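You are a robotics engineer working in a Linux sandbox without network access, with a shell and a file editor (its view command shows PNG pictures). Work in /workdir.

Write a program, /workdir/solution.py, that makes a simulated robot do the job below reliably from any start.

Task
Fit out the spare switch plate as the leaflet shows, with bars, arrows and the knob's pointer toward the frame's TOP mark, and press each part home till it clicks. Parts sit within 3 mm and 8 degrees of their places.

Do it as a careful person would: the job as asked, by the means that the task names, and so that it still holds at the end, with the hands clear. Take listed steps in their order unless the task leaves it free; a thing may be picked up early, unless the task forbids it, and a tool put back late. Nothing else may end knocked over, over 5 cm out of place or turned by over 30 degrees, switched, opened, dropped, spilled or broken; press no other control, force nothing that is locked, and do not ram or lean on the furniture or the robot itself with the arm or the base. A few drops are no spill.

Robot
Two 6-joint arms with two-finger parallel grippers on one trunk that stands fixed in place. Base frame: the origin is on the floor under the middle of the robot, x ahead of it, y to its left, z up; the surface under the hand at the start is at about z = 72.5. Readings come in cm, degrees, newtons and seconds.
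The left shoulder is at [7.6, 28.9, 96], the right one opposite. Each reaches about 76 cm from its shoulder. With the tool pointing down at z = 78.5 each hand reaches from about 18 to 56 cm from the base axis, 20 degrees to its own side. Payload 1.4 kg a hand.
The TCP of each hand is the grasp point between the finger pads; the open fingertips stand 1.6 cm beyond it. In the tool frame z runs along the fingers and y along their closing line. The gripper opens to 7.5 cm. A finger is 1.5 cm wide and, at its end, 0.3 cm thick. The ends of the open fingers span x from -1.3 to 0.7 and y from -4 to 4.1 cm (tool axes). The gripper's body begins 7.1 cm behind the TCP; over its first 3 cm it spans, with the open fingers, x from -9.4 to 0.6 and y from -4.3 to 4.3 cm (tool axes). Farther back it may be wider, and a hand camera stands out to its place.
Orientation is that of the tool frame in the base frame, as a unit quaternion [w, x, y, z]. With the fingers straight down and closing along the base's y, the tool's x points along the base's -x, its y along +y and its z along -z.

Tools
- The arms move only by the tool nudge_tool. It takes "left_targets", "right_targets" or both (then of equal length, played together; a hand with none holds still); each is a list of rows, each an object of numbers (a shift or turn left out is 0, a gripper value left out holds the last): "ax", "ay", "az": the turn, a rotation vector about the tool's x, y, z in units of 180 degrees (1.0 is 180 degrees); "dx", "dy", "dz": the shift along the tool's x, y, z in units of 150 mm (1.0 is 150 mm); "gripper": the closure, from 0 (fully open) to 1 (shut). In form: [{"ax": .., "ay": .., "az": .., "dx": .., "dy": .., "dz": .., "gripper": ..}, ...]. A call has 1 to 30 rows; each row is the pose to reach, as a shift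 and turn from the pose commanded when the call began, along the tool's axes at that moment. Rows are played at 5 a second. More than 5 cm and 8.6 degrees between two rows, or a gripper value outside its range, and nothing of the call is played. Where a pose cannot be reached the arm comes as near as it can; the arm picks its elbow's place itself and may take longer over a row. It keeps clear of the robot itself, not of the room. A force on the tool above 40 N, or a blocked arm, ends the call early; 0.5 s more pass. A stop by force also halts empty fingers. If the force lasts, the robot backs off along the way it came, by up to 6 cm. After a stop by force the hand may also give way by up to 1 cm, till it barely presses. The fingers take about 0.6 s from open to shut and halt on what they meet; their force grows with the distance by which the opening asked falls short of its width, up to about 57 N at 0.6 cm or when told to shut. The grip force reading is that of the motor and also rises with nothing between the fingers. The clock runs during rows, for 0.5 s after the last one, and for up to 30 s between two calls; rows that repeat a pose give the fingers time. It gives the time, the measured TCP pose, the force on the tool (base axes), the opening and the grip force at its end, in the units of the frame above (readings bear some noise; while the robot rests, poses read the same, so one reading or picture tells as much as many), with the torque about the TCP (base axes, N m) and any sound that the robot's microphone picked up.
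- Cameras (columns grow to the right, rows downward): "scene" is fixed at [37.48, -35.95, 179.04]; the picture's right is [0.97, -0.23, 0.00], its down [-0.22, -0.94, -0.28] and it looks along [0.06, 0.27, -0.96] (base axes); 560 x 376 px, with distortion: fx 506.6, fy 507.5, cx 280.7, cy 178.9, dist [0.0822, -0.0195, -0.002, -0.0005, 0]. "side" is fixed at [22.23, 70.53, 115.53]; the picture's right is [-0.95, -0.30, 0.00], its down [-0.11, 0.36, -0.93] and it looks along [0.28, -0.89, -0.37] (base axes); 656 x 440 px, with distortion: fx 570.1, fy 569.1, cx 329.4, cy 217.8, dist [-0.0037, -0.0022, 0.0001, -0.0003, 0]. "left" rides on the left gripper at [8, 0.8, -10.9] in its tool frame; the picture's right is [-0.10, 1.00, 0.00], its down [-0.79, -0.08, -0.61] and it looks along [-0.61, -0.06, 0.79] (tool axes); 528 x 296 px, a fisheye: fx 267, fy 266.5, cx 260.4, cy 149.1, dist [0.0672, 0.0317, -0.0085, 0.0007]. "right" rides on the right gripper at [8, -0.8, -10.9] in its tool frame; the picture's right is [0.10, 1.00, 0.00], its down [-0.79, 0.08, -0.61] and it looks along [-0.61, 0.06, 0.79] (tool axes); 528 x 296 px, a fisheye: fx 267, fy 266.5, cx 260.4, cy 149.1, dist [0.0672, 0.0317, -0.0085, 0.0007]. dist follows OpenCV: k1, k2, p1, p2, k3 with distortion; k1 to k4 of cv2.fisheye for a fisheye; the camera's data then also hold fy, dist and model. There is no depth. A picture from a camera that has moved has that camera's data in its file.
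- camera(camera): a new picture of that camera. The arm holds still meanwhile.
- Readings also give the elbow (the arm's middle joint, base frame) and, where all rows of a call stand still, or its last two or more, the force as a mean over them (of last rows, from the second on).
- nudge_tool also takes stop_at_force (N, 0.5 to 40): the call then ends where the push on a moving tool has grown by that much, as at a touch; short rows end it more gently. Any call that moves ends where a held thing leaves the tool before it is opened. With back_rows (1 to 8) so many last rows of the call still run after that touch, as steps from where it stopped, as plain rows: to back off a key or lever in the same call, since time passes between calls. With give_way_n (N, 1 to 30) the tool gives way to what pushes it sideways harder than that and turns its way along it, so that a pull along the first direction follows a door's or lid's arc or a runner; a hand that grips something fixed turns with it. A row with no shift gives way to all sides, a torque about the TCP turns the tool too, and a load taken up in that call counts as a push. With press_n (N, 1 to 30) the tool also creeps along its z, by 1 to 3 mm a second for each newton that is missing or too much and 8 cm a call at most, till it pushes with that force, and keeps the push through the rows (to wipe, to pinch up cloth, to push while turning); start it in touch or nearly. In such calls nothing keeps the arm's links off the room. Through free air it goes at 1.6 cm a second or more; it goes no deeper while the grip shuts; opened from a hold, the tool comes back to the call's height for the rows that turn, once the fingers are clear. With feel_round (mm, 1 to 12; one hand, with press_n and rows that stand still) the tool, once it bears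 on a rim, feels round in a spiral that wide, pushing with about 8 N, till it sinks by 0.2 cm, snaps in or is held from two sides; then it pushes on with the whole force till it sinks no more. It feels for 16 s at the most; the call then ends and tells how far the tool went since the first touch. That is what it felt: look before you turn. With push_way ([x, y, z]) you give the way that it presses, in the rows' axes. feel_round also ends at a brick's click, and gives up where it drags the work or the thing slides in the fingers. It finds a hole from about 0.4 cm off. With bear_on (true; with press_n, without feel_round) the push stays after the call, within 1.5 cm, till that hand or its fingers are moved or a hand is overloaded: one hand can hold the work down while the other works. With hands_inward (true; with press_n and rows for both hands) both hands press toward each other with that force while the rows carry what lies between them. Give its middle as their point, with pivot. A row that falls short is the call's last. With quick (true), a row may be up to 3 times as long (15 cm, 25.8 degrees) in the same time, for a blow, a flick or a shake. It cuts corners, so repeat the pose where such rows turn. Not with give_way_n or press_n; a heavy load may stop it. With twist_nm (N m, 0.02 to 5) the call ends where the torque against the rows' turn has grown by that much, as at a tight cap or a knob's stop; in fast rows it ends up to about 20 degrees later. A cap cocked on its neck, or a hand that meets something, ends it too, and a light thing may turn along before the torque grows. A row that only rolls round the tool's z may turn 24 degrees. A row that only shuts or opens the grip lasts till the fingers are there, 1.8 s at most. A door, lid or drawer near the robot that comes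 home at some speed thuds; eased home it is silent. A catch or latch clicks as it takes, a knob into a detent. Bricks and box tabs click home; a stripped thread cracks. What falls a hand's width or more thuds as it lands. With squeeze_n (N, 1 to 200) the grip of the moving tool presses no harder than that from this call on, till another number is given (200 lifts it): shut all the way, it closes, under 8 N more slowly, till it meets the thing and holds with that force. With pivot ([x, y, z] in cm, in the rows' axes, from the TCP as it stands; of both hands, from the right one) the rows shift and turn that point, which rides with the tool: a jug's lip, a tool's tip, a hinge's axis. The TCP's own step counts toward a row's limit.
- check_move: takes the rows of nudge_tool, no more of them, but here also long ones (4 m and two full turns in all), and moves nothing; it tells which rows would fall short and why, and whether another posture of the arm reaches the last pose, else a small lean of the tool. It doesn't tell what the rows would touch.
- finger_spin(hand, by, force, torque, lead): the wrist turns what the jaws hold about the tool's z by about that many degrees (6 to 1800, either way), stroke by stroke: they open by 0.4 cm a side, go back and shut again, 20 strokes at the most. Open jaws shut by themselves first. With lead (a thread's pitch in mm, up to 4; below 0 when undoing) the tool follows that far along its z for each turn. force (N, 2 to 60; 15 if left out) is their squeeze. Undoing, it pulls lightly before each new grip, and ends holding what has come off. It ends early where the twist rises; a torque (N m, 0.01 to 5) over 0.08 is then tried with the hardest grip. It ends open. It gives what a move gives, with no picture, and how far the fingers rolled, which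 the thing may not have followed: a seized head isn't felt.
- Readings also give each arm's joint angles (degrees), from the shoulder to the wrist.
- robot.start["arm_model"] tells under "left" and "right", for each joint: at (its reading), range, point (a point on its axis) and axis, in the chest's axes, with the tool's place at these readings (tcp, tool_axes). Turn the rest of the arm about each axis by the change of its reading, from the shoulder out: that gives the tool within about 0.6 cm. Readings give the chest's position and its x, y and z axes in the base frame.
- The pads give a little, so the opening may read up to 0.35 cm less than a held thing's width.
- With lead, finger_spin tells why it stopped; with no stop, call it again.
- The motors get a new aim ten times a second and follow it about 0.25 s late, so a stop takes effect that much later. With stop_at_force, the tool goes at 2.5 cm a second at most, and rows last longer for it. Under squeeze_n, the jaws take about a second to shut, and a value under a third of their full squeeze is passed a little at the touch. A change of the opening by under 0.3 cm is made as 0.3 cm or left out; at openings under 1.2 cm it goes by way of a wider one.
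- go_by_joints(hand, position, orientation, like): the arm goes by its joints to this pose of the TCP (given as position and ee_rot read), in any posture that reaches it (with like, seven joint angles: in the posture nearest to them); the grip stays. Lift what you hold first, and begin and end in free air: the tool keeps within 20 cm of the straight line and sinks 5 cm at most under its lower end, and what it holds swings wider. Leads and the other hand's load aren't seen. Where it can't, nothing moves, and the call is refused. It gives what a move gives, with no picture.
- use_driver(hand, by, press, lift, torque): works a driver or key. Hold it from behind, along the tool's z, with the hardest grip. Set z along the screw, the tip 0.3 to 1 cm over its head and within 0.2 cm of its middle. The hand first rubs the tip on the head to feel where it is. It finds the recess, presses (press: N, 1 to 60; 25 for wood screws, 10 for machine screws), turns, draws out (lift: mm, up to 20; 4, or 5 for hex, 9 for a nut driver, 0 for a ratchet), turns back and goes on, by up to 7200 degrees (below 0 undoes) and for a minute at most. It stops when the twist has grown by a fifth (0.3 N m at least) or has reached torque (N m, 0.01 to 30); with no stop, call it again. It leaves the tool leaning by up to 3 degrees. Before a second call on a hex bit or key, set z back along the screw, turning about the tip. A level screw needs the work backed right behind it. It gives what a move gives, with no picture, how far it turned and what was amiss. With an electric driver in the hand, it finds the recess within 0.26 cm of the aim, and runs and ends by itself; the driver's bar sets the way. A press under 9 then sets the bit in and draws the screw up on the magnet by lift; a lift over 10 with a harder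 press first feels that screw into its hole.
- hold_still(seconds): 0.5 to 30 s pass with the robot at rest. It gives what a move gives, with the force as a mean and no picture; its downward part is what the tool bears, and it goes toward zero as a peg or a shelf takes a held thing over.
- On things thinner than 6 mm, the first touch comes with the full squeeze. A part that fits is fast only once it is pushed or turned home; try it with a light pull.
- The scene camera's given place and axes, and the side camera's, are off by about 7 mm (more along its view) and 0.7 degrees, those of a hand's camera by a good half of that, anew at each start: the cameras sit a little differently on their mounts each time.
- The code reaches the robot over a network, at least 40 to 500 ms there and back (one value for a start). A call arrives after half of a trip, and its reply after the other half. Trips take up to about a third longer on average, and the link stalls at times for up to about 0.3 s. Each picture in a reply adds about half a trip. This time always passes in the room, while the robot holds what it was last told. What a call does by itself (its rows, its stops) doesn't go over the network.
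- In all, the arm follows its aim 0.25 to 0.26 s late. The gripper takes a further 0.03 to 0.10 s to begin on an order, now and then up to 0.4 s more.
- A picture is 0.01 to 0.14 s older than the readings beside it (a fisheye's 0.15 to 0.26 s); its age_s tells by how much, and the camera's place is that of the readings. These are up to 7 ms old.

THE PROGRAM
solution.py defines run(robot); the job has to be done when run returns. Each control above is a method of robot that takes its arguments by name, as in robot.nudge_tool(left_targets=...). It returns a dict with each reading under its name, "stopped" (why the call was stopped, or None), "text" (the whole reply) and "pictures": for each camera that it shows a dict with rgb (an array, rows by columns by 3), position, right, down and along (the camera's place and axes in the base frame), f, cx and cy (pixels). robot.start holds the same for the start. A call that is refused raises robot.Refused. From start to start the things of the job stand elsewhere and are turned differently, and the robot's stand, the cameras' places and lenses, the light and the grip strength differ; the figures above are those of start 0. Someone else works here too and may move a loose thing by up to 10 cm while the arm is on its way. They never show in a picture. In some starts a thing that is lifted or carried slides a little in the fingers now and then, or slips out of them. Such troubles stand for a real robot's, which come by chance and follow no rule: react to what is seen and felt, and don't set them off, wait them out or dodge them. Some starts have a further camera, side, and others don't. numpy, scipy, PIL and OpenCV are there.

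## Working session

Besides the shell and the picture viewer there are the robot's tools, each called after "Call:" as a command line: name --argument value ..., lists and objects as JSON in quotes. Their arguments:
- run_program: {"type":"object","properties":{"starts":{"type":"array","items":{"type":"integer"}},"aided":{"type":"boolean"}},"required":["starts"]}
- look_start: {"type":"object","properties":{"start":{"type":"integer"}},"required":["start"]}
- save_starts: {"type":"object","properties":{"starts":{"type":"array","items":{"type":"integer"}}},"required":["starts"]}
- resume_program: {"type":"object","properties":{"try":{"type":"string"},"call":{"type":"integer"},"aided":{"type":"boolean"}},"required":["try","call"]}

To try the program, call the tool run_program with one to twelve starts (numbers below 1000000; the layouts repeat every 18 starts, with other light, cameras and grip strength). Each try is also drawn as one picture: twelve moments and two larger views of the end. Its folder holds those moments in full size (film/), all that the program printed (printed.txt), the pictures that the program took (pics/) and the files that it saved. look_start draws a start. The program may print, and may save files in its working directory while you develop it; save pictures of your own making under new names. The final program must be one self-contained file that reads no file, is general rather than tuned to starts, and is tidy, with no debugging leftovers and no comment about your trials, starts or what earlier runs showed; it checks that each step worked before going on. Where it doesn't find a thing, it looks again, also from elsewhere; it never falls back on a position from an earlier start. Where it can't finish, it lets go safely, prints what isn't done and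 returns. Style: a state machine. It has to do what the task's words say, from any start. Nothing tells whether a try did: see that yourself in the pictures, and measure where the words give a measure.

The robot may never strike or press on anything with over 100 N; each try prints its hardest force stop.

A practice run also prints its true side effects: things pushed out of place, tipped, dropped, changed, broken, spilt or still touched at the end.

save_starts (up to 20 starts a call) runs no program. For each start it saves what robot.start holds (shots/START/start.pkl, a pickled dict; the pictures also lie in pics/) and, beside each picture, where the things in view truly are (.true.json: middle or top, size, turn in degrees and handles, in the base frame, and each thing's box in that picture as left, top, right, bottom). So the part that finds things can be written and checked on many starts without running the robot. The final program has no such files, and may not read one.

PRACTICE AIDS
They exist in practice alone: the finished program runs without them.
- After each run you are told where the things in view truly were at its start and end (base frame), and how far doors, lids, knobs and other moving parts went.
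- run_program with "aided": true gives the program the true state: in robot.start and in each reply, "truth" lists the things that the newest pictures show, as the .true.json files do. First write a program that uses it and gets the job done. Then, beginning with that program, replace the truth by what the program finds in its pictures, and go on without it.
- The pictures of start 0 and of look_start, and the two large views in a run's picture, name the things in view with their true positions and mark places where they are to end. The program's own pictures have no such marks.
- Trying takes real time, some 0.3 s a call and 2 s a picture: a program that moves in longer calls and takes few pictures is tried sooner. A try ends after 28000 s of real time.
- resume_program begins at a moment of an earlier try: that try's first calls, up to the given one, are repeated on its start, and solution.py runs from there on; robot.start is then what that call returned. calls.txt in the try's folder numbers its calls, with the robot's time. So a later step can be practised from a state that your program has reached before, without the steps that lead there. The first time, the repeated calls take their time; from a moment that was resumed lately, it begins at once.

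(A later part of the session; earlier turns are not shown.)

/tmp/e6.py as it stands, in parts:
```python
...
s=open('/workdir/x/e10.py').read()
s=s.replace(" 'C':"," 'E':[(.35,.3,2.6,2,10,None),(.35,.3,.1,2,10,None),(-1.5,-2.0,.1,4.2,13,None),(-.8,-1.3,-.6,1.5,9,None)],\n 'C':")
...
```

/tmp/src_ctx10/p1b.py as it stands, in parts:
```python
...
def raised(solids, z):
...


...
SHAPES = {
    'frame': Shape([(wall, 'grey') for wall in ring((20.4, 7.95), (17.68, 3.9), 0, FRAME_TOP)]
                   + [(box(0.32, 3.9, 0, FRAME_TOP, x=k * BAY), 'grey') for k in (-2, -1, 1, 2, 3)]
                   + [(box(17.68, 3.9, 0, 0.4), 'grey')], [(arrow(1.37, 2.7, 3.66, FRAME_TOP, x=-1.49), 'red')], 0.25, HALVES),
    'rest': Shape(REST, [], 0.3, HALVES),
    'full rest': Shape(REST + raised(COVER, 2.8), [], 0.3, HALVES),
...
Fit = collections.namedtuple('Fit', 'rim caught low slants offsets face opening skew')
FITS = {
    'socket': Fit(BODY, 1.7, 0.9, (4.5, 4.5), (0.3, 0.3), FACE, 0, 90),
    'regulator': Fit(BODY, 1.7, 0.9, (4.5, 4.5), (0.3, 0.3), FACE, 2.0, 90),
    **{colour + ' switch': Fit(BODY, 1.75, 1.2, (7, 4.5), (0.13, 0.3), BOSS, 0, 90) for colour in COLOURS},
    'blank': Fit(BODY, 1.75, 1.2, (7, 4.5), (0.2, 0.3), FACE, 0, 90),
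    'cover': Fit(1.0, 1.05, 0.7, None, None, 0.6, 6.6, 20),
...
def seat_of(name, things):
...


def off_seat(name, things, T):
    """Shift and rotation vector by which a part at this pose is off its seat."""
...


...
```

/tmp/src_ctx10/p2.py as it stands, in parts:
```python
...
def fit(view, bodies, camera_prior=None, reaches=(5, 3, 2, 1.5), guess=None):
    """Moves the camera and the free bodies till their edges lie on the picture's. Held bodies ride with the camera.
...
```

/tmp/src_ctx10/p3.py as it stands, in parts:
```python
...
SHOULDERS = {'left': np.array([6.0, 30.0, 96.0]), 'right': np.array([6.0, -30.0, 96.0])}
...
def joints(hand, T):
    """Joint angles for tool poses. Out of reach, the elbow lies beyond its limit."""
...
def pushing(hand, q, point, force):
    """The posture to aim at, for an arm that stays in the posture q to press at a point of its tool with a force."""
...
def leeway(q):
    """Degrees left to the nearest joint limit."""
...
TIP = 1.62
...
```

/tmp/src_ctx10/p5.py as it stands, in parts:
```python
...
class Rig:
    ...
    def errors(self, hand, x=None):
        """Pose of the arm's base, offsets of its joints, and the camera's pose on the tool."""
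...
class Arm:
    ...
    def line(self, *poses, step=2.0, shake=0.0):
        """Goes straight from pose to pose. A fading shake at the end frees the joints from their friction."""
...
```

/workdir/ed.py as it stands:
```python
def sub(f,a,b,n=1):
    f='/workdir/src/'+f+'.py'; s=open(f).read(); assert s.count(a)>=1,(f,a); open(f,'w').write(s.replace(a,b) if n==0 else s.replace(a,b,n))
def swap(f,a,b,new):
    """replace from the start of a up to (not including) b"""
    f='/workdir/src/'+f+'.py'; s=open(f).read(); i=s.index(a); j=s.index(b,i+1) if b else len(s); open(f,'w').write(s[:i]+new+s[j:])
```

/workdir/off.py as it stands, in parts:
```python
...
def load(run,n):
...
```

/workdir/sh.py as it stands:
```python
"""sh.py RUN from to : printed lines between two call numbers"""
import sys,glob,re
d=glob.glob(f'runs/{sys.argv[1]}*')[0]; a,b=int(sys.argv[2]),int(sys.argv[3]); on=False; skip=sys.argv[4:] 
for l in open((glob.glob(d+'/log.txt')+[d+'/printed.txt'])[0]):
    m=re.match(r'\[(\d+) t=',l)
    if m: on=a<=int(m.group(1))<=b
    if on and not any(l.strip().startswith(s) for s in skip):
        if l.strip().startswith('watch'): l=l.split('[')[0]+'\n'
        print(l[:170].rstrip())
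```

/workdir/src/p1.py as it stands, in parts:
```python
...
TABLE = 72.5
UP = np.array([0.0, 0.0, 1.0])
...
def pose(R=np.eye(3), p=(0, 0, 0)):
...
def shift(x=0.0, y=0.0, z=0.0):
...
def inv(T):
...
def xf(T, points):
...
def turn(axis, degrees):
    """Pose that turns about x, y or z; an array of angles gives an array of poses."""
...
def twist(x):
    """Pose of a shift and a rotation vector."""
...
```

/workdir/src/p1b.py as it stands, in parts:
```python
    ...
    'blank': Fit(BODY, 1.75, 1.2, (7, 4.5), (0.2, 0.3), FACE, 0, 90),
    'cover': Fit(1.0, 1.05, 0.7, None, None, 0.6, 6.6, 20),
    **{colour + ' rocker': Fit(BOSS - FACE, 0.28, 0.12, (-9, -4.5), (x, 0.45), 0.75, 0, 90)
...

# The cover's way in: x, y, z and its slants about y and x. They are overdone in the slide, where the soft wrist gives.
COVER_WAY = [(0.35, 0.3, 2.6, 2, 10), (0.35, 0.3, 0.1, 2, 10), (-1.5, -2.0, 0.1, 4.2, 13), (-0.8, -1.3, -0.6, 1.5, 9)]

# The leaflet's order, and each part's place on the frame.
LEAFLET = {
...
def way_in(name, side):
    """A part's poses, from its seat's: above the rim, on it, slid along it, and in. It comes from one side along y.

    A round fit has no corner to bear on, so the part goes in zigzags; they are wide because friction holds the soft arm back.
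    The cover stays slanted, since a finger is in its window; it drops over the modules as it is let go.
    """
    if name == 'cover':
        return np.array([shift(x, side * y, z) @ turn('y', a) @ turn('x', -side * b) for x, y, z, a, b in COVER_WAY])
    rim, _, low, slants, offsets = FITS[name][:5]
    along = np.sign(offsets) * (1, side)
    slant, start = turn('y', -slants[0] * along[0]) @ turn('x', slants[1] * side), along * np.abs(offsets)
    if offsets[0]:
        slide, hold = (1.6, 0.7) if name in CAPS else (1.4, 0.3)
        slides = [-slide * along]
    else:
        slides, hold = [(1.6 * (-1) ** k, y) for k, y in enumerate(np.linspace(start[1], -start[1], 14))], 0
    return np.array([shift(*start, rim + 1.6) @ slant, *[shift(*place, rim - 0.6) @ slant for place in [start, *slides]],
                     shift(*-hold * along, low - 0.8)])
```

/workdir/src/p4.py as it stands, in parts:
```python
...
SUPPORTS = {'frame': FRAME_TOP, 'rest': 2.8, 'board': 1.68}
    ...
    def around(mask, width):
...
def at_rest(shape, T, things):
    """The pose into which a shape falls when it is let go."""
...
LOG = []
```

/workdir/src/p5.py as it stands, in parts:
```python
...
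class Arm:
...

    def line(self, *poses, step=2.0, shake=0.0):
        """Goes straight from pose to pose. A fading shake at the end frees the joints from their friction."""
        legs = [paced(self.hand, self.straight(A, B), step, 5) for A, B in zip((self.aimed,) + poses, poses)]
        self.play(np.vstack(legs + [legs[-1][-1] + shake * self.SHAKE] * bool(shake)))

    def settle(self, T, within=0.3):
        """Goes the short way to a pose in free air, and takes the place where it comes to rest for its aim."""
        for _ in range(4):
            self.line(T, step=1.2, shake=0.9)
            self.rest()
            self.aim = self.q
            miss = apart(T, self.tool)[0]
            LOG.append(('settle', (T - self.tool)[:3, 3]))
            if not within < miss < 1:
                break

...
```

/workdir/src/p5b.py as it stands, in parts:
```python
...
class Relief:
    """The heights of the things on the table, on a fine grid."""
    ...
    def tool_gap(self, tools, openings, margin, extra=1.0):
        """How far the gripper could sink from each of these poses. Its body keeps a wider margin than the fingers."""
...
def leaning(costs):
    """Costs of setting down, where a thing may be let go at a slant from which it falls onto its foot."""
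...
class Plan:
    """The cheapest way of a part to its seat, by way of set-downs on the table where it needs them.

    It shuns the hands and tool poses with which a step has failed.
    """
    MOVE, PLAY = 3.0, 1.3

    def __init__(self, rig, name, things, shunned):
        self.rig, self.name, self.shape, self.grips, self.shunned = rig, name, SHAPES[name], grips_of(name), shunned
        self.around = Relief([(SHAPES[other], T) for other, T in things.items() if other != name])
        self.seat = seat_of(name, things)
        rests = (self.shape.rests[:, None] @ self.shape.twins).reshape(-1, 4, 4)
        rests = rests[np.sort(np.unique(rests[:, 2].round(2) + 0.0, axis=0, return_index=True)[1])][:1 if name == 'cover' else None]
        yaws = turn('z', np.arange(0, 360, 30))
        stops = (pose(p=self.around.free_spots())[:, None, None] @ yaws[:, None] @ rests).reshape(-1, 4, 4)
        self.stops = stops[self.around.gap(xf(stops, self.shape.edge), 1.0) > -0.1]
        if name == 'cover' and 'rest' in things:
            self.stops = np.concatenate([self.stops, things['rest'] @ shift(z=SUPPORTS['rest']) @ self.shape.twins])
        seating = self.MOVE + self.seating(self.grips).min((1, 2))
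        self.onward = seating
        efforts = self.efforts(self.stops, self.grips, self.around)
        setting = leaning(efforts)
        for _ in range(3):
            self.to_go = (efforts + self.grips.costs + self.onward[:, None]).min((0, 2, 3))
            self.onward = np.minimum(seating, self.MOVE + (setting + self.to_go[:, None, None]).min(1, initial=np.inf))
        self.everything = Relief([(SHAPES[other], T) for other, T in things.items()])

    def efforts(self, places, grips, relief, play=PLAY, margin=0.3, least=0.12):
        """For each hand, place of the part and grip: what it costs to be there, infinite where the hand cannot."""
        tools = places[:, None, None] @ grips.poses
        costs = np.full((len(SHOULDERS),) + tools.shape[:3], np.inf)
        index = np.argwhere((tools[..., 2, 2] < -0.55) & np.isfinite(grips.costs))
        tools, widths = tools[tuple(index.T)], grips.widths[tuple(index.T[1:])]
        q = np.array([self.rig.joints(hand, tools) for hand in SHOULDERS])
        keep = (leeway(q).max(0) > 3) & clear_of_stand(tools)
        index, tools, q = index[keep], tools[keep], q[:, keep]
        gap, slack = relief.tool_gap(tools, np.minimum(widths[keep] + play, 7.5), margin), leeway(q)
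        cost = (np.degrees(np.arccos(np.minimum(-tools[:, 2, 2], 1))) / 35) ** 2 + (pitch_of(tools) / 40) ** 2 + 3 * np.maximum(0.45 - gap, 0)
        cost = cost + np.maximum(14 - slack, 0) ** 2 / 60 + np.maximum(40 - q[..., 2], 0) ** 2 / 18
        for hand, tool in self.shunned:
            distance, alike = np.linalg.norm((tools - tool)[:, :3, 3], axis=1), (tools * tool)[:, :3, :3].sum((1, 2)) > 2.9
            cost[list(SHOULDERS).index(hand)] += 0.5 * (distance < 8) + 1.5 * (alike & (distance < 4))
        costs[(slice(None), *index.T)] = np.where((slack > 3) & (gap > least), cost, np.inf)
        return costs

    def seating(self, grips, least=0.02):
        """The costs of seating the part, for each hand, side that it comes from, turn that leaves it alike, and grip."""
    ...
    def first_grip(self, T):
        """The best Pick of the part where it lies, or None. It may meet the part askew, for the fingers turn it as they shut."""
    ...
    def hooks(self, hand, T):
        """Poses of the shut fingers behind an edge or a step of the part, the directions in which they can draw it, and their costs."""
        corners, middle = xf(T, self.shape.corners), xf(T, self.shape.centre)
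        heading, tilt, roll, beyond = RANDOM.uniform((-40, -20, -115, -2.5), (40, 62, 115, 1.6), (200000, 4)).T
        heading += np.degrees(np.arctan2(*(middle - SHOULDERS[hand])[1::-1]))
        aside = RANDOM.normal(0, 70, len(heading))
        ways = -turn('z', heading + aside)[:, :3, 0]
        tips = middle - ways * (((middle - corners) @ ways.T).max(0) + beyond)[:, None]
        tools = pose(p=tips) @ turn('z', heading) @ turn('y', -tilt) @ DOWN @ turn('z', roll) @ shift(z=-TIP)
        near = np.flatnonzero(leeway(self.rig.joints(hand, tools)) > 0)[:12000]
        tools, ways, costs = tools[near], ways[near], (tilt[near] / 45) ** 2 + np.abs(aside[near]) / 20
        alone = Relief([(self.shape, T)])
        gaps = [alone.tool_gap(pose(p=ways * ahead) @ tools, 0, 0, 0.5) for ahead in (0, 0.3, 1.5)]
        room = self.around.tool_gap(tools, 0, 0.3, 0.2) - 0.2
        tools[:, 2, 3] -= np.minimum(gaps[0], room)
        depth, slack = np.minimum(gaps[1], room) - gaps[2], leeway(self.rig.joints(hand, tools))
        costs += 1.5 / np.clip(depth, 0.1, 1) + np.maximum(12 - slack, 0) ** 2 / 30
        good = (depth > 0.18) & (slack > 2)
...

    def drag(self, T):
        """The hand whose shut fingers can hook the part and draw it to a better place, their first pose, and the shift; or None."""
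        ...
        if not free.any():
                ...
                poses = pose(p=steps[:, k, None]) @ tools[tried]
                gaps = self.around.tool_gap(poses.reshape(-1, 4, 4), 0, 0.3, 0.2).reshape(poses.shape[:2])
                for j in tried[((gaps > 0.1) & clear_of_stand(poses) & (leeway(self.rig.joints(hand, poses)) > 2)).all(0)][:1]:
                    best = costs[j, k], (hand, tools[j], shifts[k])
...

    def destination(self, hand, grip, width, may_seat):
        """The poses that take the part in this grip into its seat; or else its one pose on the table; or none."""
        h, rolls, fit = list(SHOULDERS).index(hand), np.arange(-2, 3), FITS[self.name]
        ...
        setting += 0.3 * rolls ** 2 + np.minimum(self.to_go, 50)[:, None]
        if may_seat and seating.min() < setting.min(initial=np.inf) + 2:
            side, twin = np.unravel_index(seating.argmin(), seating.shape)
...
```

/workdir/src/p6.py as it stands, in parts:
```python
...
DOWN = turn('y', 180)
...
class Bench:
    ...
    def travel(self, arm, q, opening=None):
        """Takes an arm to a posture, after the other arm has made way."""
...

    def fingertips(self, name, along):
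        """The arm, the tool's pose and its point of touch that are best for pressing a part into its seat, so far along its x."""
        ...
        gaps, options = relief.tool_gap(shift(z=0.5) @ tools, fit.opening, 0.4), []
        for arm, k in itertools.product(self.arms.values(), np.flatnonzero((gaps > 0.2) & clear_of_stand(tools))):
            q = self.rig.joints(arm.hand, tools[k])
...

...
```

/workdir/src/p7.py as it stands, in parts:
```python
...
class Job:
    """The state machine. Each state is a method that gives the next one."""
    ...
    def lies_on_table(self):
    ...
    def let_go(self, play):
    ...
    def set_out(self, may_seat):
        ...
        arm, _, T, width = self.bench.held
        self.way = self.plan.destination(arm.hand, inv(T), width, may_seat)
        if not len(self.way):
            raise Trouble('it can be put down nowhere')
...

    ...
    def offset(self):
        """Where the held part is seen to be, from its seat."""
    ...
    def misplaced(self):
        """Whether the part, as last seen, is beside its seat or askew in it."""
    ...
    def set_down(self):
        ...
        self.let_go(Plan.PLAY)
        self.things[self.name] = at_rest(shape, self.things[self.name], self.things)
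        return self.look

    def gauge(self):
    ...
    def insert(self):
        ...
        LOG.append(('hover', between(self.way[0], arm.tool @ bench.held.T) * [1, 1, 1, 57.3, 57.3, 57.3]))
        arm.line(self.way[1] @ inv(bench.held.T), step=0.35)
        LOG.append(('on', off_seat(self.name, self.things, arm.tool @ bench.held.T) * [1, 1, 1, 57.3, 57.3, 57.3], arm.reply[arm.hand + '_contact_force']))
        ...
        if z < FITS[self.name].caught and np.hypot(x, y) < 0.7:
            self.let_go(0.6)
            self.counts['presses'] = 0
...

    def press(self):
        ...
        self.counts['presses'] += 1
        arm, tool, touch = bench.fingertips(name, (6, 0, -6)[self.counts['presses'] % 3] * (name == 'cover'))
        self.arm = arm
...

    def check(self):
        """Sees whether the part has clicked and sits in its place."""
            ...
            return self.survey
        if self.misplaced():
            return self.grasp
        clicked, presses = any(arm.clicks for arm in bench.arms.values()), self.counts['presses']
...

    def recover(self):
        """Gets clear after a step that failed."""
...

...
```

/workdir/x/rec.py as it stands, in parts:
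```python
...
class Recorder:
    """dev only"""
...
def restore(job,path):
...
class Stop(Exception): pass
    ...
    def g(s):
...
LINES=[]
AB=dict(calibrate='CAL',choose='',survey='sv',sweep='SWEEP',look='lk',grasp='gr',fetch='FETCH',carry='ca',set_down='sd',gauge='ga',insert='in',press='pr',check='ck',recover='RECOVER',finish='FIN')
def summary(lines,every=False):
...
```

```bash
cd /workdir && rm -rf /tmp/src_ctx11 && cp -r src /tmp/src_ctx11 && python3 - <<'E'
from ed import *
# --- cover way by forces
swap('p1b',"# The cover's way in:","# The leaflet's order",'''# The cover's way in: x, y, z, its slants about y and x, and the force along x, y and z with which it is to bear there.
COVER_WAY = np.array([(0.7, 0.6, 2.6, 2, 10, 0, 0, 0), (0.7, 0.6, 1.0, 2, 10, 0, 0, -3), (-0.2, 0.5, 0.9, 2, 10, -4.5, 0, -1.5),
                      (-0.2, -0.1, 0.85, 1.5, 10, -4, -3, -2), (-0.2, -0.1, 0.7, 1, 9, -2, -2, -3)])

''')
sub('p1b',"for x, y, z, a, b in COVER_WAY])","for x, y, z, a, b in COVER_WAY[:, :5]])")
sub('p1b',"'cover': Fit(1.0, 1.05, 0.7, None, None, 0.6, 6.6, 20),","'cover': Fit(1.0, 1.6, 1.1, None, None, 0.6, 6.6, 20),")
# --- arm
sub('p5',"def line(self, *poses, step=2.0, shake=0.0):","def line(self, *poses, step=2.0, shake=0.0, lag=3.0):")
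sub('p5',"* self.SHAKE] * bool(shake)))","* self.SHAKE] * bool(shake)), lag=lag)")
sub('p5',"    def settle(self, T, within=0.3):",'''    def overdone(self, T, point, force):
        """The pose to aim at, for a tool that is held up at the pose T to bear with a force at a point of the room."""
        return self.rig.tool(self.hand, pushing(self.hand, self.rig.joints(self.hand, T), xf(inv(T), point), force))

    def settle(self, T, within=0.3):''')
# --- memory
sub('p5b','''        tools = places[:, None, None] @ grips.poses
''','''        if len(places) * grips.widths.size > 50000:
            return np.concatenate([self.efforts(half, grips, relief, play, margin, least) for half in np.array_split(places, 2)], 1)
        tools = places[:, None, None] @ grips.poses
''')
# --- the rest is only a last resort
swap('p5b',"        if name == 'cover' and 'rest' in things:","        self.everything =",'''        seating = self.MOVE + self.seating(self.grips).min((1, 2))
        self.onward = seating
        efforts = self.efforts(self.stops, self.grips, self.around)
        setting = leaning(efforts)
        for _ in range(3):
            self.to_go = (efforts + self.grips.costs + self.onward[:, None]).min((0, 2, 3))
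            self.onward = np.minimum(seating, self.MOVE + (setting + self.to_go[:, None, None]).min(1, initial=np.inf))
        if name == 'cover' and 'rest' in things:
            self.stops = np.concatenate([self.stops, things['rest'] @ shift(z=SUPPORTS['rest']) @ self.shape.twins])
            self.to_go = np.r_[self.to_go, self.LAST_RESORT, self.LAST_RESORT]
''')
sub('p5b',"MOVE, PLAY = 3.0, 1.3","MOVE, LAST_RESORT, PLAY = 3.0, 25.0, 1.3")
sub('p5b',"def destination(self, hand, grip, width, may_seat):","def destination(self, hand, grip, width, bonus):")
sub('p5b','''"""The poses that take the part in this grip into its seat; or else its one pose on the table; or none."""''','''"""The poses that take the part in this grip into its seat, which has a bonus; or else its one pose on the table; or none."""''')
sub('p5b',"if may_seat and seating.min() < setting.min(initial=np.inf) + 2:","if seating.min() - bonus < setting.min(initial=np.inf):")
sub('p7',"        self.way = self.plan.destination(arm.hand, inv(T), width, may_seat)\n","""        bonus = 2 + 3 * max(self.counts['set_down'] - 2, 0) if may_seat else -np.inf
        self.way = self.plan.destination(arm.hand, inv(T), width, bonus)
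""")
# --- fingertips for pressing and nudging
swap('p6',"    def fingertips(self","        for arm, k in itertools.product(self.arms.values(), np.flatnonzero((gaps",'''    def fingertips(self, name, point, opening, skew):
        """The arm, the tool's pose and its point of touch that are best for pressing at a point of a part's seat."""
        seat = seat_of(name, self.things)
        yaw, pitch = np.array([(yaw, pitch) for yaw in range(0, 360, 10) if min(yaw % 180, -yaw % 180) <= skew
                               for pitch in (-32, -24, -16, -8, 8, 16, 24, 32, 40)]).T
        touches = np.c_[np.where(pitch > 0, 0.65, -0.55), 0 * pitch, np.full(len(pitch), TIP)]
        tools = seat @ shift(*point) @ turn('z', yaw) @ turn('y', -pitch) @ DOWN @ pose(p=-touches)
        relief = Relief([(SHAPES[other], T) for other, T in {**self.things, name: seat}.items()])
        gaps, options = relief.tool_gap(shift(z=0.5) @ tools, opening, 0.4), []
''')
sub('p7',"arm, tool, touch = bench.fingertips(name, (6, 0, -6)[self.counts['presses'] % 3] * (name == 'cover'))","""along = (6, 0, -6)[self.counts['presses'] % 3] * (name == 'cover')
        arm, tool, touch = bench.fingertips(name, (along, 0, fit.face), fit.opening, fit.skew)""")
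swap('p7',"        arm.line(self.way[1] @ inv(bench.held.T), step=0.35)","            self.let_go(0.6)",'''        tools, seat = self.way[1:] @ inv(bench.held.T), seat_of(self.name, self.things)
        if self.name == 'cover':
            side = np.array([1, np.sign((inv(seat) @ self.way[0])[1, 3]), 1])
            tools = [arm.overdone(tool, xf(seat, side * (3, 2.5, 0)), seat[:3, :3] @ (side * force)) for tool, force in zip(tools, COVER_WAY[1:, 5:])]
        arm.line(tools[0], step=0.35)
        LOG.append(('on', off_seat(self.name, self.things, arm.tool @ bench.held.T) * [1, 1, 1, 57.3, 57.3, 57.3], arm.reply[arm.hand + '_contact_force']))
        arm.line(*tools[1:], step=0.35 if len(tools) < 5 else 0.7, lag=4.0)
        x, y, z = self.offset()
        if z < FITS[self.name].caught and np.hypot(x, y) < (1.6 if self.name == 'cover' else 0.7):
''')
sub('p7',"    def check(self):",'''    def nudge(self):
        """Pushes a cover that lies on the modules from its lower side, till it bears on them and drops."""
        bench, seat = self.bench, seat_of('cover', self.things)
        lie = inv(seat) @ self.things['cover']
        lean = lie[:2, 3] + (7.5, 2.5) * lie[:2, 2]
        axis = np.abs(lean).argmax()
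        outward = np.sign(lean[axis]) * np.eye(3)[axis]
        edge, gap = outward * SHAPES['cover'].high - 0.8 * UP, 2.0 + abs(lie[axis, 3])
        arm, tool, _ = bench.fingertips('cover', edge + gap * outward, 0, 90)
        self.arm, self.counts['presses'], inward = arm, 0, -seat[:3, :3] @ outward
        LOG.append(('nudge', arm.hand, lean, outward, self.rig.joints(arm.hand, tool)))
        bench.travel(arm, self.rig.joints(arm.hand, shift(z=4.0) @ tool), 0)
        arm.settle(tool, 0.5)
        arm.line(arm.overdone(pose(p=(gap - 0.5) * inward) @ tool, xf(seat, edge), 3 * inward), step=0.35, lag=4.0)
        LOG.append(('nudged', (inv(seat) @ arm.tool - inv(seat) @ tool)[:3, 3], gap, arm.reply[arm.hand + '_contact_force']))
        arm.line(tool, shift(z=4.0) @ tool, step=1.0)
        self.things['cover'] = pose(p=abs(lie[axis, 3]) * inward) @ self.things['cover']
        return self.check

    def check(self):''')
swap('p7',"        if self.misplaced():\n            return self.grasp","    def recover(self)",'''        off, presses = off_seat(name, self.things, self.things[name]), self.counts['presses']
        slidable = name == 'cover' and np.hypot(*off[:2]) < 2.5 and self.counts['nudge'] < 6 * self.counts['insert']
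        if self.misplaced():
            return self.nudge if slidable else self.grasp
        clicked = any(arm.clicks for arm in bench.arms.values())
        if off[2] < 0.25 + 0.05 * presses * clicked and (clicked or presses > 5):
            self.things[name] = seat_of(name, self.things)
            bench.seated.append(name)
            self.silent += [name] * (not clicked)
            return self.choose
        perched = off[2] > 0.3 and not clicked and presses > 0
        return self.nudge if perched and slidable else self.grasp if perched and presses % 3 == 0 else self.press

''')
E
sed -i "s/fetch='FETCH',/fetch='FETCH',nudge='NUDGE',/" x/rec.py
python3 t41.py | tail -8; python3 t42.py 2>&1 | grep -v "pick inf" | cut -c1-170 | head -50
```

```text
Pick(hand='left', tool=array([[-0.04, -0.99,  0.13, 48.69],
       [-1.  ,  0.03, -0.06, 23.95],
       [ 0.06, -0.13, -0.99, 78.75],
       [ 0.  ,  0.  ,  0.  ,  1.  ]]), grip=array([[ 1.  ,  0.  ,  0.  , -0.05],
       [ 0.  , -0.99,  0.14, -3.58],
       [ 0.  , -0.14, -0.99,  1.67],
       [ 0.  ,  0.  ,  0.  ,  1.  ]]), width=np.float64(2.1828721663081683))
3.317626953125 233.404
038_start73 522 shunned 0 stops 26 to_go [25. 25. inf inf] rest [25. 25.]
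   1 pick 0.8 grip 0.9 onward 8.0 seat 8.0 [-3.38  3.27 -0.1 ] [ 0.38 -0.25 -0.89] [ 16.27  71.02  50.14  33.13  18.01 107.47]
   1 pick 1.0 grip 0.9 onward 8.1 seat 8.1 [-3.33  3.28 -0.09] [ 0.5  -0.24 -0.83] [ 14.26  71.67  52.64  28.13  25.92 106.38]
   1 pick 1.4 grip 0.9 onward 7.8 seat 7.8 [-3.24  3.29 -0.04] [ 0.5  -0.24 -0.83] [ 22.31  71.86  42.5   35.1   22.42 -65.78]
   1 pick 1.8 grip 0.4 onward 8.8 seat 8.8 [-1.03  3.28 -0.09] [ 0.5  -0.24 -0.83] [ 16.59  73.77  48.43  29.33  24.95 108.69]
   1 pick 2.1 grip 0.2 onward 9.4 seat 9.4 [ 0.3  3.3 -0. ] [ 0.61 -0.22 -0.76] [ 23.36  74.03  40.51  30.79  28.6  -63.28]
   1 pick 2.1 grip 0.4 onward 9.4 seat 9.4 [-0.9  3.3 -0. ] [ 0.61 -0.22 -0.76] [ 22.25  72.01  44.55  29.27  29.17 -64.35]
  direct:
   1 pick 0.8 grip 0.9 onward 8.0 seat 8.0 [-3.38  3.27 -0.1 ] [ 0.38 -0.25 -0.89] [ 16.27  71.02  50.14  33.13  18.01 107.47]
   1 pick 1.0 grip 0.9 onward 8.1 seat 8.1 [-3.33  3.28 -0.09] [ 0.5  -0.24 -0.83] [ 14.26  71.67  52.64  28.13  25.92 106.38]
   1 pick 1.4 grip 0.9 onward 7.8 seat 7.8 [-3.24  3.29 -0.04] [ 0.5  -0.24 -0.83] [ 22.31  71.86  42.5   35.1   22.42 -65.78]
   1 pick 1.8 grip 0.4 onward 8.8 seat 8.8 [-1.03  3.28 -0.09] [ 0.5  -0.24 -0.83] [ 16.59  73.77  48.43  29.33  24.95 108.69]
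  measured seating [ inf 4.04  inf  inf] [-3.37  3.34  0.08] [ 0.27 -0.26 -0.93]
038_start73 557 shunned 0 stops 26 to_go [25. 25. inf inf] rest [25. 25.]
   1 pick 0.8 grip 0.9 onward 7.9 seat 7.9 [-3.38  3.27 -0.1 ] [ 0.38 -0.25 -0.89] [ 16.03  71.76  48.97  33.77  18.23 107.01]
   1 pick 1.0 grip 0.9 onward 8.0 seat 8.0 [-3.33  3.28 -0.09] [ 0.5  -0.24 -0.83] [ 14.03  72.41  51.45  28.83  26.15 105.92]
   1 pick 1.4 grip 0.9 onward 7.8 seat 7.8 [-3.24  3.29 -0.04] [ 0.5  -0.24 -0.83] [ 22.07  72.63  41.29  35.77  22.67 -66.24]
   1 pick 1.7 grip 0.4 onward 8.8 seat 8.8 [-1.03  3.28 -0.09] [ 0.5  -0.24 -0.83] [ 16.35  74.53  47.19  30.04  25.19 108.22]
   1 pick 2.2 grip 0.2 onward 9.4 seat 9.4 [ 0.3  3.3 -0. ] [ 0.61 -0.22 -0.76] [ 23.12  74.83  39.24  31.53  28.86 -63.74]
   1 pick 2.1 grip 0.4 onward 9.4 seat 9.4 [-0.9  3.3 -0. ] [ 0.61 -0.22 -0.76] [ 22.01  72.75  43.38  29.96  29.44 -64.82]
  direct:
   1 pick 0.8 grip 0.9 onward 7.9 seat 7.9 [-3.38  3.27 -0.1 ] [ 0.38 -0.25 -0.89] [ 16.03  71.76  48.97  33.77  18.23 107.01]
   1 pick 1.0 grip 0.9 onward 8.0 seat 8.0 [-3.33  3.28 -0.09] [ 0.5  -0.24 -0.83] [ 14.03  72.41  51.45  28.83  26.15 105.92]
   1 pick 1.4 grip 0.9 onward 7.8 seat 7.8 [-3.24  3.29 -0.04] [ 0.5  -0.24 -0.83] [ 22.07  72.63  41.29  35.77  22.67 -66.24]
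   1 pick 1.7 grip 0.4 onward 8.8 seat 8.8 [-1.03  3.28 -0.09] [ 0.5  -0.24 -0.83] [ 16.35  74.53  47.19  30.04  25.19 108.22]
  measured seating [inf inf inf inf] [-3.44  3.27 -0.29] [ 0.25 -0.25 -0.93]
038_start51 470 shunned 0 stops 16 to_go [4.5 4.5 4.5 4.5] rest [25. 25.]
   1 pick 0.5 grip 0.2 onward 4.0 seat 4.0 [-0.16 -3.28 -0.09] [-0.26  0.27 -0.93] [ 28.97  71.43  41.49  45.65   8.97 -63.8 ]
   1 pick 0.5 grip 0.4 onward 4.0 seat 4.0 [ 1.04 -3.28 -0.09] [-0.26  0.27 -0.93] [ 27.81  69.49  45.37  43.86   9.38 -64.9 ]
   1 pick 0.3 grip 0.9 onward 3.8 seat 3.8 [ 3.39 -3.27 -0.11] [-0.13  0.27 -0.95] [ 27.89  71.2   41.91  48.46   2.42 -65.03]
   1 pick 1.1 grip 0.4 onward 4.0 seat 4.0 [-1.36 -3.28 -0.09] [-0.26  0.27 -0.93] [ 30.11  73.78  36.78  47.89   8.57 -62.73]
   0 pick 0.9 grip 0.2 onward 4.8 seat 4.8 [ 0.21 -3.28 -0.07] [ 0.38  0.25 -0.89] [-33.47  70.46  44.18  33.87  -8.55  56.03]
   0 pick 0.9 grip 0.4 onward 4.8 seat 4.8 [-0.99 -3.28 -0.07] [ 0.38  0.25 -0.89] [-32.48  67.59  49.91  31.14  -8.99  56.94]
  direct:
   1 pick 0.5 grip 0.2 onward 4.0 seat 4.0 [-0.16 -3.28 -0.09] [-0.26  0.27 -0.93] [ 28.97  71.43  41.49  45.65   8.97 -63.8 ]
   1 pick 0.5 grip 0.4 onward 4.0 seat 4.0 [ 1.04 -3.28 -0.09] [-0.26  0.27 -0.93] [ 27.81  69.49  45.37  43.86   9.38 -64.9 ]
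   1 pick 0.3 grip 0.9 onward 3.8 seat 3.8 [ 3.39 -3.27 -0.11] [-0.13  0.27 -0.95] [ 27.89  71.2   41.91  48.46   2.42 -65.03]
   1 pick 1.1 grip 0.4 onward 4.0 seat 4.0 [-1.36 -3.28 -0.09] [-0.26  0.27 -0.93] [ 30.11  73.78  36.78  47.89   8.57 -62.73]
  measured seating [1.79  inf  inf  inf] [-0.41 -3.21 -0.32] [-0.27  0.29 -0.92]
038_start51 548 shunned 2 stops 16 to_go [5.76 5.76 5.76 5.76] rest [25. 25.]
   0 pick 0.9 grip 0.2 onward 4.8 seat 4.8 [ 0.21 -3.28 -0.07] [ 0.38  0.25 -0.89] [-32.98  71.14  42.71  34.72  -8.66  56.21]
   0 pick 0.9 grip 0.4 onward 4.8 seat 4.8 [-0.99 -3.28 -0.07] [ 0.38  0.25 -0.89] [-31.99  68.16  48.66  31.88  -9.1   57.11]
   0 pick 0.5 grip 0.9 onward 4.8 seat 4.8 [-3.34 -3.28 -0.09] [ 0.26  0.27 -0.93] [-32.1   69.98  44.05  39.05  -2.95  57.45]
   1 pick 0.6 grip 0.9 onward 5.8 seat 5.8 [ 3.39 -3.27 -0.11] [-0.13  0.27 -0.95] [ 28.02  73.48  37.52  50.64   2.53 -65.24]
   0 pick 0.9 grip 0.9 onward 5.8 seat 5.8 [-3.29 -3.28 -0.07] [ 0.38  0.25 -0.89] [-30.    63.69  57.55  27.75  -9.97  58.92]
   0 pick 2.5 grip 0.4 onward 4.8 seat 4.8 [ 1.41 -3.28 -0.07] [ 0.38  0.25 -0.89] [-33.95  75.02  34.89  38.52  -8.23  55.33]
  direct:
   0 pick 0.9 grip 0.2 onward 4.8 seat 4.8 [ 0.21 -3.28 -0.07] [ 0.38  0.25 -0.89] [-32.98  71.14  42.71  34.72  -8.66  56.21]
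   0 pick 0.9 grip 0.4 onward 4.8 seat 4.8 [-0.99 -3.28 -0.07] [ 0.38  0.25 -0.89] [-31.99  68.16  48.66  31.88  -9.1   57.11]
   0 pick 0.5 grip 0.9 onward 4.8 seat 4.8 [-3.34 -3.28 -0.09] [ 0.26  0.27 -0.93] [-32.1   69.98  44.05  39.05  -2.95  57.45]
```

```bash
cd /workdir && python3 - <<'E'
from ed import *
sub('p7',"""        self.things[self.name] = at_rest(shape, self.things[self.name], self.things)
""","""        self.things[self.name] = at_rest(shape, self.things[self.name], self.things)
        self.shunned += [(self.arm.hand, tool)] * (not self.lies_on_table())
""")
swap('p5b',"        alone = Relief([(self.shape, T)])","    def drag(self",'''        alone, floor = Relief([(self.shape, T)]), tools[:, 2, 3] + TIP * tools[:, 2, 2] - TABLE
        gaps = [alone.tool_gap(pose(p=ways * ahead) @ tools, 0, 0, 0.5) for ahead in (0, 0.3, 1.5)]
        room = Relief([]).tool_gap(tools, 0, 0, 0) - 0.2
        tools[:, 2, 3] -= np.minimum(gaps[0], room)
        depth, slack = np.minimum(gaps[1], room) - gaps[2], leeway(self.rig.joints(hand, tools))
        costs += 1.5 / np.clip(depth, 0.1, 1) + np.maximum(12 - slack, 0) ** 2 / 30
        good = (depth > 0.18) & (slack > 2) & (floor - room < 1.2)
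        good[good] = self.may_sink(tools[good])
        return tools[good], ways[good], costs[good]

    def may_sink(self, tools):
        """Whether the shut gripper, should it slip off the part, comes down on the table and on nothing else."""
        return self.raised.tool_gap(tools, 0, 0.3, 0.3) > np.minimum(Relief.BARE.tool_gap(tools, 0, 0, 0), 1.8) - 0.01

''')
sub('p5b',"room = Relief([]).tool_gap(tools, 0, 0, 0) - 0.2","room = self.bare.tool_gap(tools, 0, 0, 0) - 0.2")
sub('p5b',"Relief.BARE","self.bare")
sub('p5b',"        self.seat = seat_of(name, things)\n","""        self.raised = Relief([(SHAPES[other], shift(z=0.3) @ T) for other, T in things.items() if other != name])
        self.bare, self.seat = Relief([]), seat_of(name, things)
""")
sub('p5b',"""                gaps = self.around.tool_gap(poses.reshape(-1, 4, 4), 0, 0.3, 0.2).reshape(poses.shape[:2])
                for j in tried[((gaps > 0.1) & clear_of_stand""","""                safe = self.may_sink(poses.reshape(-1, 4, 4)).reshape(poses.shape[:2])
                for j in tried[(safe & clear_of_stand""")
E
cat > t43.py <<'E'
exec(open('off.py').read())
import resource
for run,n in (('038_start74',237),('038_start74',260),('035_start38',444),('038_start79',924)):
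    job,state=load(run,n); b=job.bench; T=b.things[job.name]
    t=time.time(); p=Plan(b.rig,job.name,b.things,[])
    print(run,n,job.name,state.__name__,xf(T,SHAPES[job.name].centre),'pick',p.first_grip(T) is not None,[len(p.hooks(h,T)[0]) for h in SHOULDERS])
    for k in range(3):
        d=p.drag(T)
        if d is None: print('  none'); continue
        h,tool,way=d; print('  ',h,'tip',xf(tool,TIP*UP),'z',tool[:3,2],'x',tool[:3,0],b.rig.joints(h,tool),way,round(time.time()-t,1),resource.getrusage(0).ru_maxrss/1e3)
E
python3 t43.py
```

```text
038_start74 237 yellow switch fetch [74.59 19.42 73.53] pick False [1, 0]
  none
  none
  none
038_start74 260 yellow switch fetch [75.99 22.36 73.53] pick False [305, 0]
   left tip [76.48 22.44 74.79] z [ 0.8   0.09 -0.6 ] x [-0.22  0.96 -0.15] [-12.67  85.08  35.41   7.42  15.27  69.49] [-2.95 -0.52  0.  ] 3.0 350.66
   left tip [77.14 22.58 74.99] z [ 0.74  0.36 -0.57] x [-0.01 -0.85 -0.53] [ -9.39  84.21  33.26  12.86  28.2  -69.5 ] [-2.95 -0.52  0.  ] 4.2 350.664
   left tip [76.79 22.35 74.83] z [ 0.8   0.05 -0.6 ] x [-0.21  0.96 -0.21] [-11.91  84.24  36.89   5.88  12.16  67.92] [-2.95 -0.52  0.  ] 5.3 350.664
035_start38 444 blank survey [72.53  8.61 73.51] pick True [251, 27]
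   left tip [75.15  8.73 74.59] z [ 0.82 -0.16 -0.55] x [ 0.16  0.99 -0.05] [-23.24  87.73  34.7    0.88   9.34  82.05] [-7.88 -1.39  0.  ] 3.0 350.664
   left tip [76.16  7.75 74.53] z [ 0.84 -0.24 -0.49] x [0.28 0.96 0.02] [-22.73  89.55  35.62  -6.36   5.35  89.99] [-7.88 -1.39  0.  ] 4.3 350.664
   left tip [75.82  7.9  74.65] z [ 0.75 -0.23 -0.61] x [0.44 0.87 0.22] [-22.18  90.36  27.97   9.17   3.47 104.86] [-23.64  -4.17   0.  ] 5.5 350.664
038_start79 924 knob fetch [71.24  3.18 73.24] pick False [929, 603]
   left tip [73.06  5.21 73.12] z [ 0.77 -0.04 -0.64] x [-0.32 -0.89 -0.32] [-19.97  85.75  34.37  11.58  12.02 -75.53] [-10.93 -13.02   0.  ] 5.6 377.18
   right tip [72.88  4.37 73.81] z [ 0.62  0.61 -0.49] x [ 0.69 -0.72 -0.02] [  28.62   89.99   35.31   -7.     12.4  -102.03] [-18.39 -15.43   0.  ] 8.2 378.268
   right tip [73.02  4.4  73.77] z [ 0.71  0.51 -0.48] x [ 0.61 -0.79  0.06] [  30.98   91.54   33.41   -7.84    2.88 -101.23] [-10.93 -13.02   0.  ] 10.6 378.624
```

```bash
cd /workdir && cat > t44.py <<'E'
exec(open('off.py').read())
class R:
    class Refused(Exception): pass
    start=pickle.load(open('/workdir/runs/038_start74/rec.pkl','rb'))[0][2]
for run in ('038_start74','038_start56','035_start38','029_start20'):
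    sts=[(int(os.path.basename(f)[:-4]),pickle.load(open(f,'rb'))) for f in glob.glob(f'/workdir/runs/{run}/st/*.pkl')]
    ns=sorted(n for n,d in sts if d['name']=='yellow switch' and d['state'] in('grasp','fetch'))
    print(run,[(n,d['state']) for n,d in sorted(sts,key=lambda s:s[0]) if d['name']=='yellow switch'])
    job=Job(Recorder(R())); restore(job,f'/workdir/runs/{run}/st/{ns[0]}.pkl'); b=job.bench; T=b.things['yellow switch']
    print(xf(T,SHAPES['yellow switch'].centre),xf(b.things['cover'],np.zeros(3)),b.rig.errors('left')[0][:3,3],b.rig.errors('left')[1]); print(T[:3,:3])
    p=Plan(b.rig,'yellow switch',b.things,[]); g=p.grips
    pivot=shift(*xf(T,SHAPES['yellow switch'].centre))
    rows=[]
    for sw in (0,.2,-.2,.4,-.4,.6,-.6):
        tools=(pivot@twist(np.array([0,0,0,0,0,sw]))@inv(pivot)@T@g.poses).reshape(-1,4,4); ok=np.isfinite(g.costs).ravel()&(tools[:,2,2]<-.3)
        tools=tools[ok]; w=g.widths.ravel()[ok]; q=b.rig.joints('left',tools); sl=leeway(q)
        gap=p.everything.tool_gap(tools,np.minimum(w+1.3,7.5),.3); gap2=p.everything.tool_gap(tools,np.minimum(w+1.3,7.5),.2,0.1)
        for k in np.flatnonzero((sl>-4)&(gap2>-.8)): rows.append((min(sl[k]/10,gap2[k]),sw,w[k],gap[k],gap2[k],q[k],tools[k][:3,2],tools[k][:3,0],xf(tools[k],TIP*UP)))
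    for r in sorted(rows,key=lambda r:-r[0])[:7]: print('  ',*[np.round(x,2) for x in r])
E
python3 t44.py; python3 sh.py 035_start38 236 275 | head -30
```

```text
038_start74 [(231, 'survey'), (233, 'look'), (237, 'fetch'), (249, 'look'), (252, 'survey'), (257, 'look'), (260, 'fetch'), (272, 'look'), (275, 'grasp'), (286, 'carry'), (292, 'set_down'), (297, 'look'), (301, 'grasp'), (312, 'carry'), (317, 'insert'), (334, 'press'), (346, 'check')]
[74.59 19.42 73.53] [64.17 23.76 75.3 ] [ 0.21 -0.17  0.04] [-0.36 -0.23  0.6   0.05  1.02 -1.96]
[[-0.05  0.75 -0.66]
 [-0.06 -0.66 -0.75]
 [-1.   -0.    0.08]]
038_start56 [(233, 'survey'), (235, 'look'), (239, 'fetch'), (251, 'look'), (254, 'survey'), (259, 'look'), (262, 'fetch'), (273, 'look'), (277, 'grasp'), (288, 'carry'), (294, 'set_down'), (299, 'look'), (302, 'grasp'), (313, 'carry'), (318, 'insert'), (331, 'press'), (344, 'check')]
[73.92 19.99 73.53] [63.71 24.29 75.3 ] [-0.13 -1.14  0.02] [ 0.22 -0.36  0.84  0.16  1.1  -1.68]
[[-0.05  0.77 -0.64]
 [-0.06 -0.64 -0.77]
 [-1.   -0.    0.08]]
035_start38 [(237, 'survey'), (239, 'look'), (242, 'fetch'), (259, 'look'), (262, 'grasp'), (276, 'carry'), (283, 'set_down'), (288, 'look'), (291, 'grasp'), (302, 'carry'), (309, 'set_down'), (314, 'look'), (318, 'grasp'), (329, 'carry'), (336, 'insert'), (350, 'press'), (364, 'check')]
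[74.24 20.66 73.53] [63.73 24.93 75.3 ] [-0.15  0.32 -0.09] [-0.05 -0.34  0.54  0.36  0.82 -1.97]
[[-0.05  0.76 -0.65]
 [-0.06 -0.65 -0.76]
 [-1.    0.    0.08]]
029_start20 [(161, 'survey'), (162, 'look'), (164, 'fetch'), (173, 'look'), (175, 'fetch'), (184, 'look'), (186, 'grasp'), (193, 'carry'), (197, 'set_down'), (202, 'look'), (204, 'grasp'), (211, 'carry'), (214, 'insert'), (224, 'press'), (234, 'check')]
[74.3  19.97 73.53] [64.29 24.14 75.3 ] [ 0.22 -0.63  0.19] [ 0.03 -0.11  0.88 -0.1   0.63 -2.07]
[[-0.05  0.76 -0.64]
 [-0.06 -0.64 -0.76]
 [-1.    0.    0.08]]
[237 t=479 cpu=31] blue switch choose
[237 t=479 cpu=31] yellow switch survey
    recheck blue rocker:0.57/0.02 board:0.7/0.03 red switch:0.79/0.01 yellow rocker:0.83/0.0
[239 t=483 cpu=31] yellow switch look
    observe yellow switch [('yellow switch', 0.74, 0.88), ('yellow switch', 0.73, 0.87), ('yellow rocker', 0.24, 0.35)]
    around [('rest', 0.57, 74), ('cover', 0.31, 410)]
    camera [ 0.01 -0.02  0.03 -0.1  -0.03 -0.01]
[242 t=488 cpu=32] yellow switch grasp
[242 t=488 cpu=34] yellow switch fetch
    drag left [ -5.34  78.82  39.94  20.81   2.58 -92.1 ] [-4.17 23.64  0.  ]
    settle [-0.04 -0.07  0.06]
    observe yellow switch [('yellow switch', 0.88, 0.99)]
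    around [('rest', 0.77, 48), ('cover', 0.78, 96)]
    camera [-0.01 -0.03 -0.05 -0.29 -0.03  0.  ]
    settle [-0.08  0.07 -0.28]
    settle [0.19 0.04 0.59]
    settle [0.1  0.   0.01]
    dragged [-4.29 23.13 -0.18] [3.6, 0.3, -0.3]
[259 t=539 cpu=34] yellow switch look
    observe yellow switch [('yellow switch', 0.81, 0.93), ('yellow switch', 0.82, 0.93), ('yellow rocker', 0.02, 0.34)]
    around [('cover', 0.81, 183)]
    camera [-0.05 -0.03 -0.04 -0.19  0.17 -0.02]
[262 t=544 cpu=35] yellow switch grasp
    pick left 4.47 [  9.92  78.36  35.79  28.36   8.37 -20.15] [-0.03  0.    2.4 ] [ 0.71  0.   -0.71]
    settle [-0.1  -0.04 -0.05]
    observe yellow switch [('yellow switch', 0.78, 0.89)]
    around [('cover', 1.0, 33)]
    camera [-0.05 -0.05  0.06 -0.22  0.15 -0.07]
    settle [-0.17 -0.07 -0.32]
    settle [-0.06  0.04 -0.09]
```

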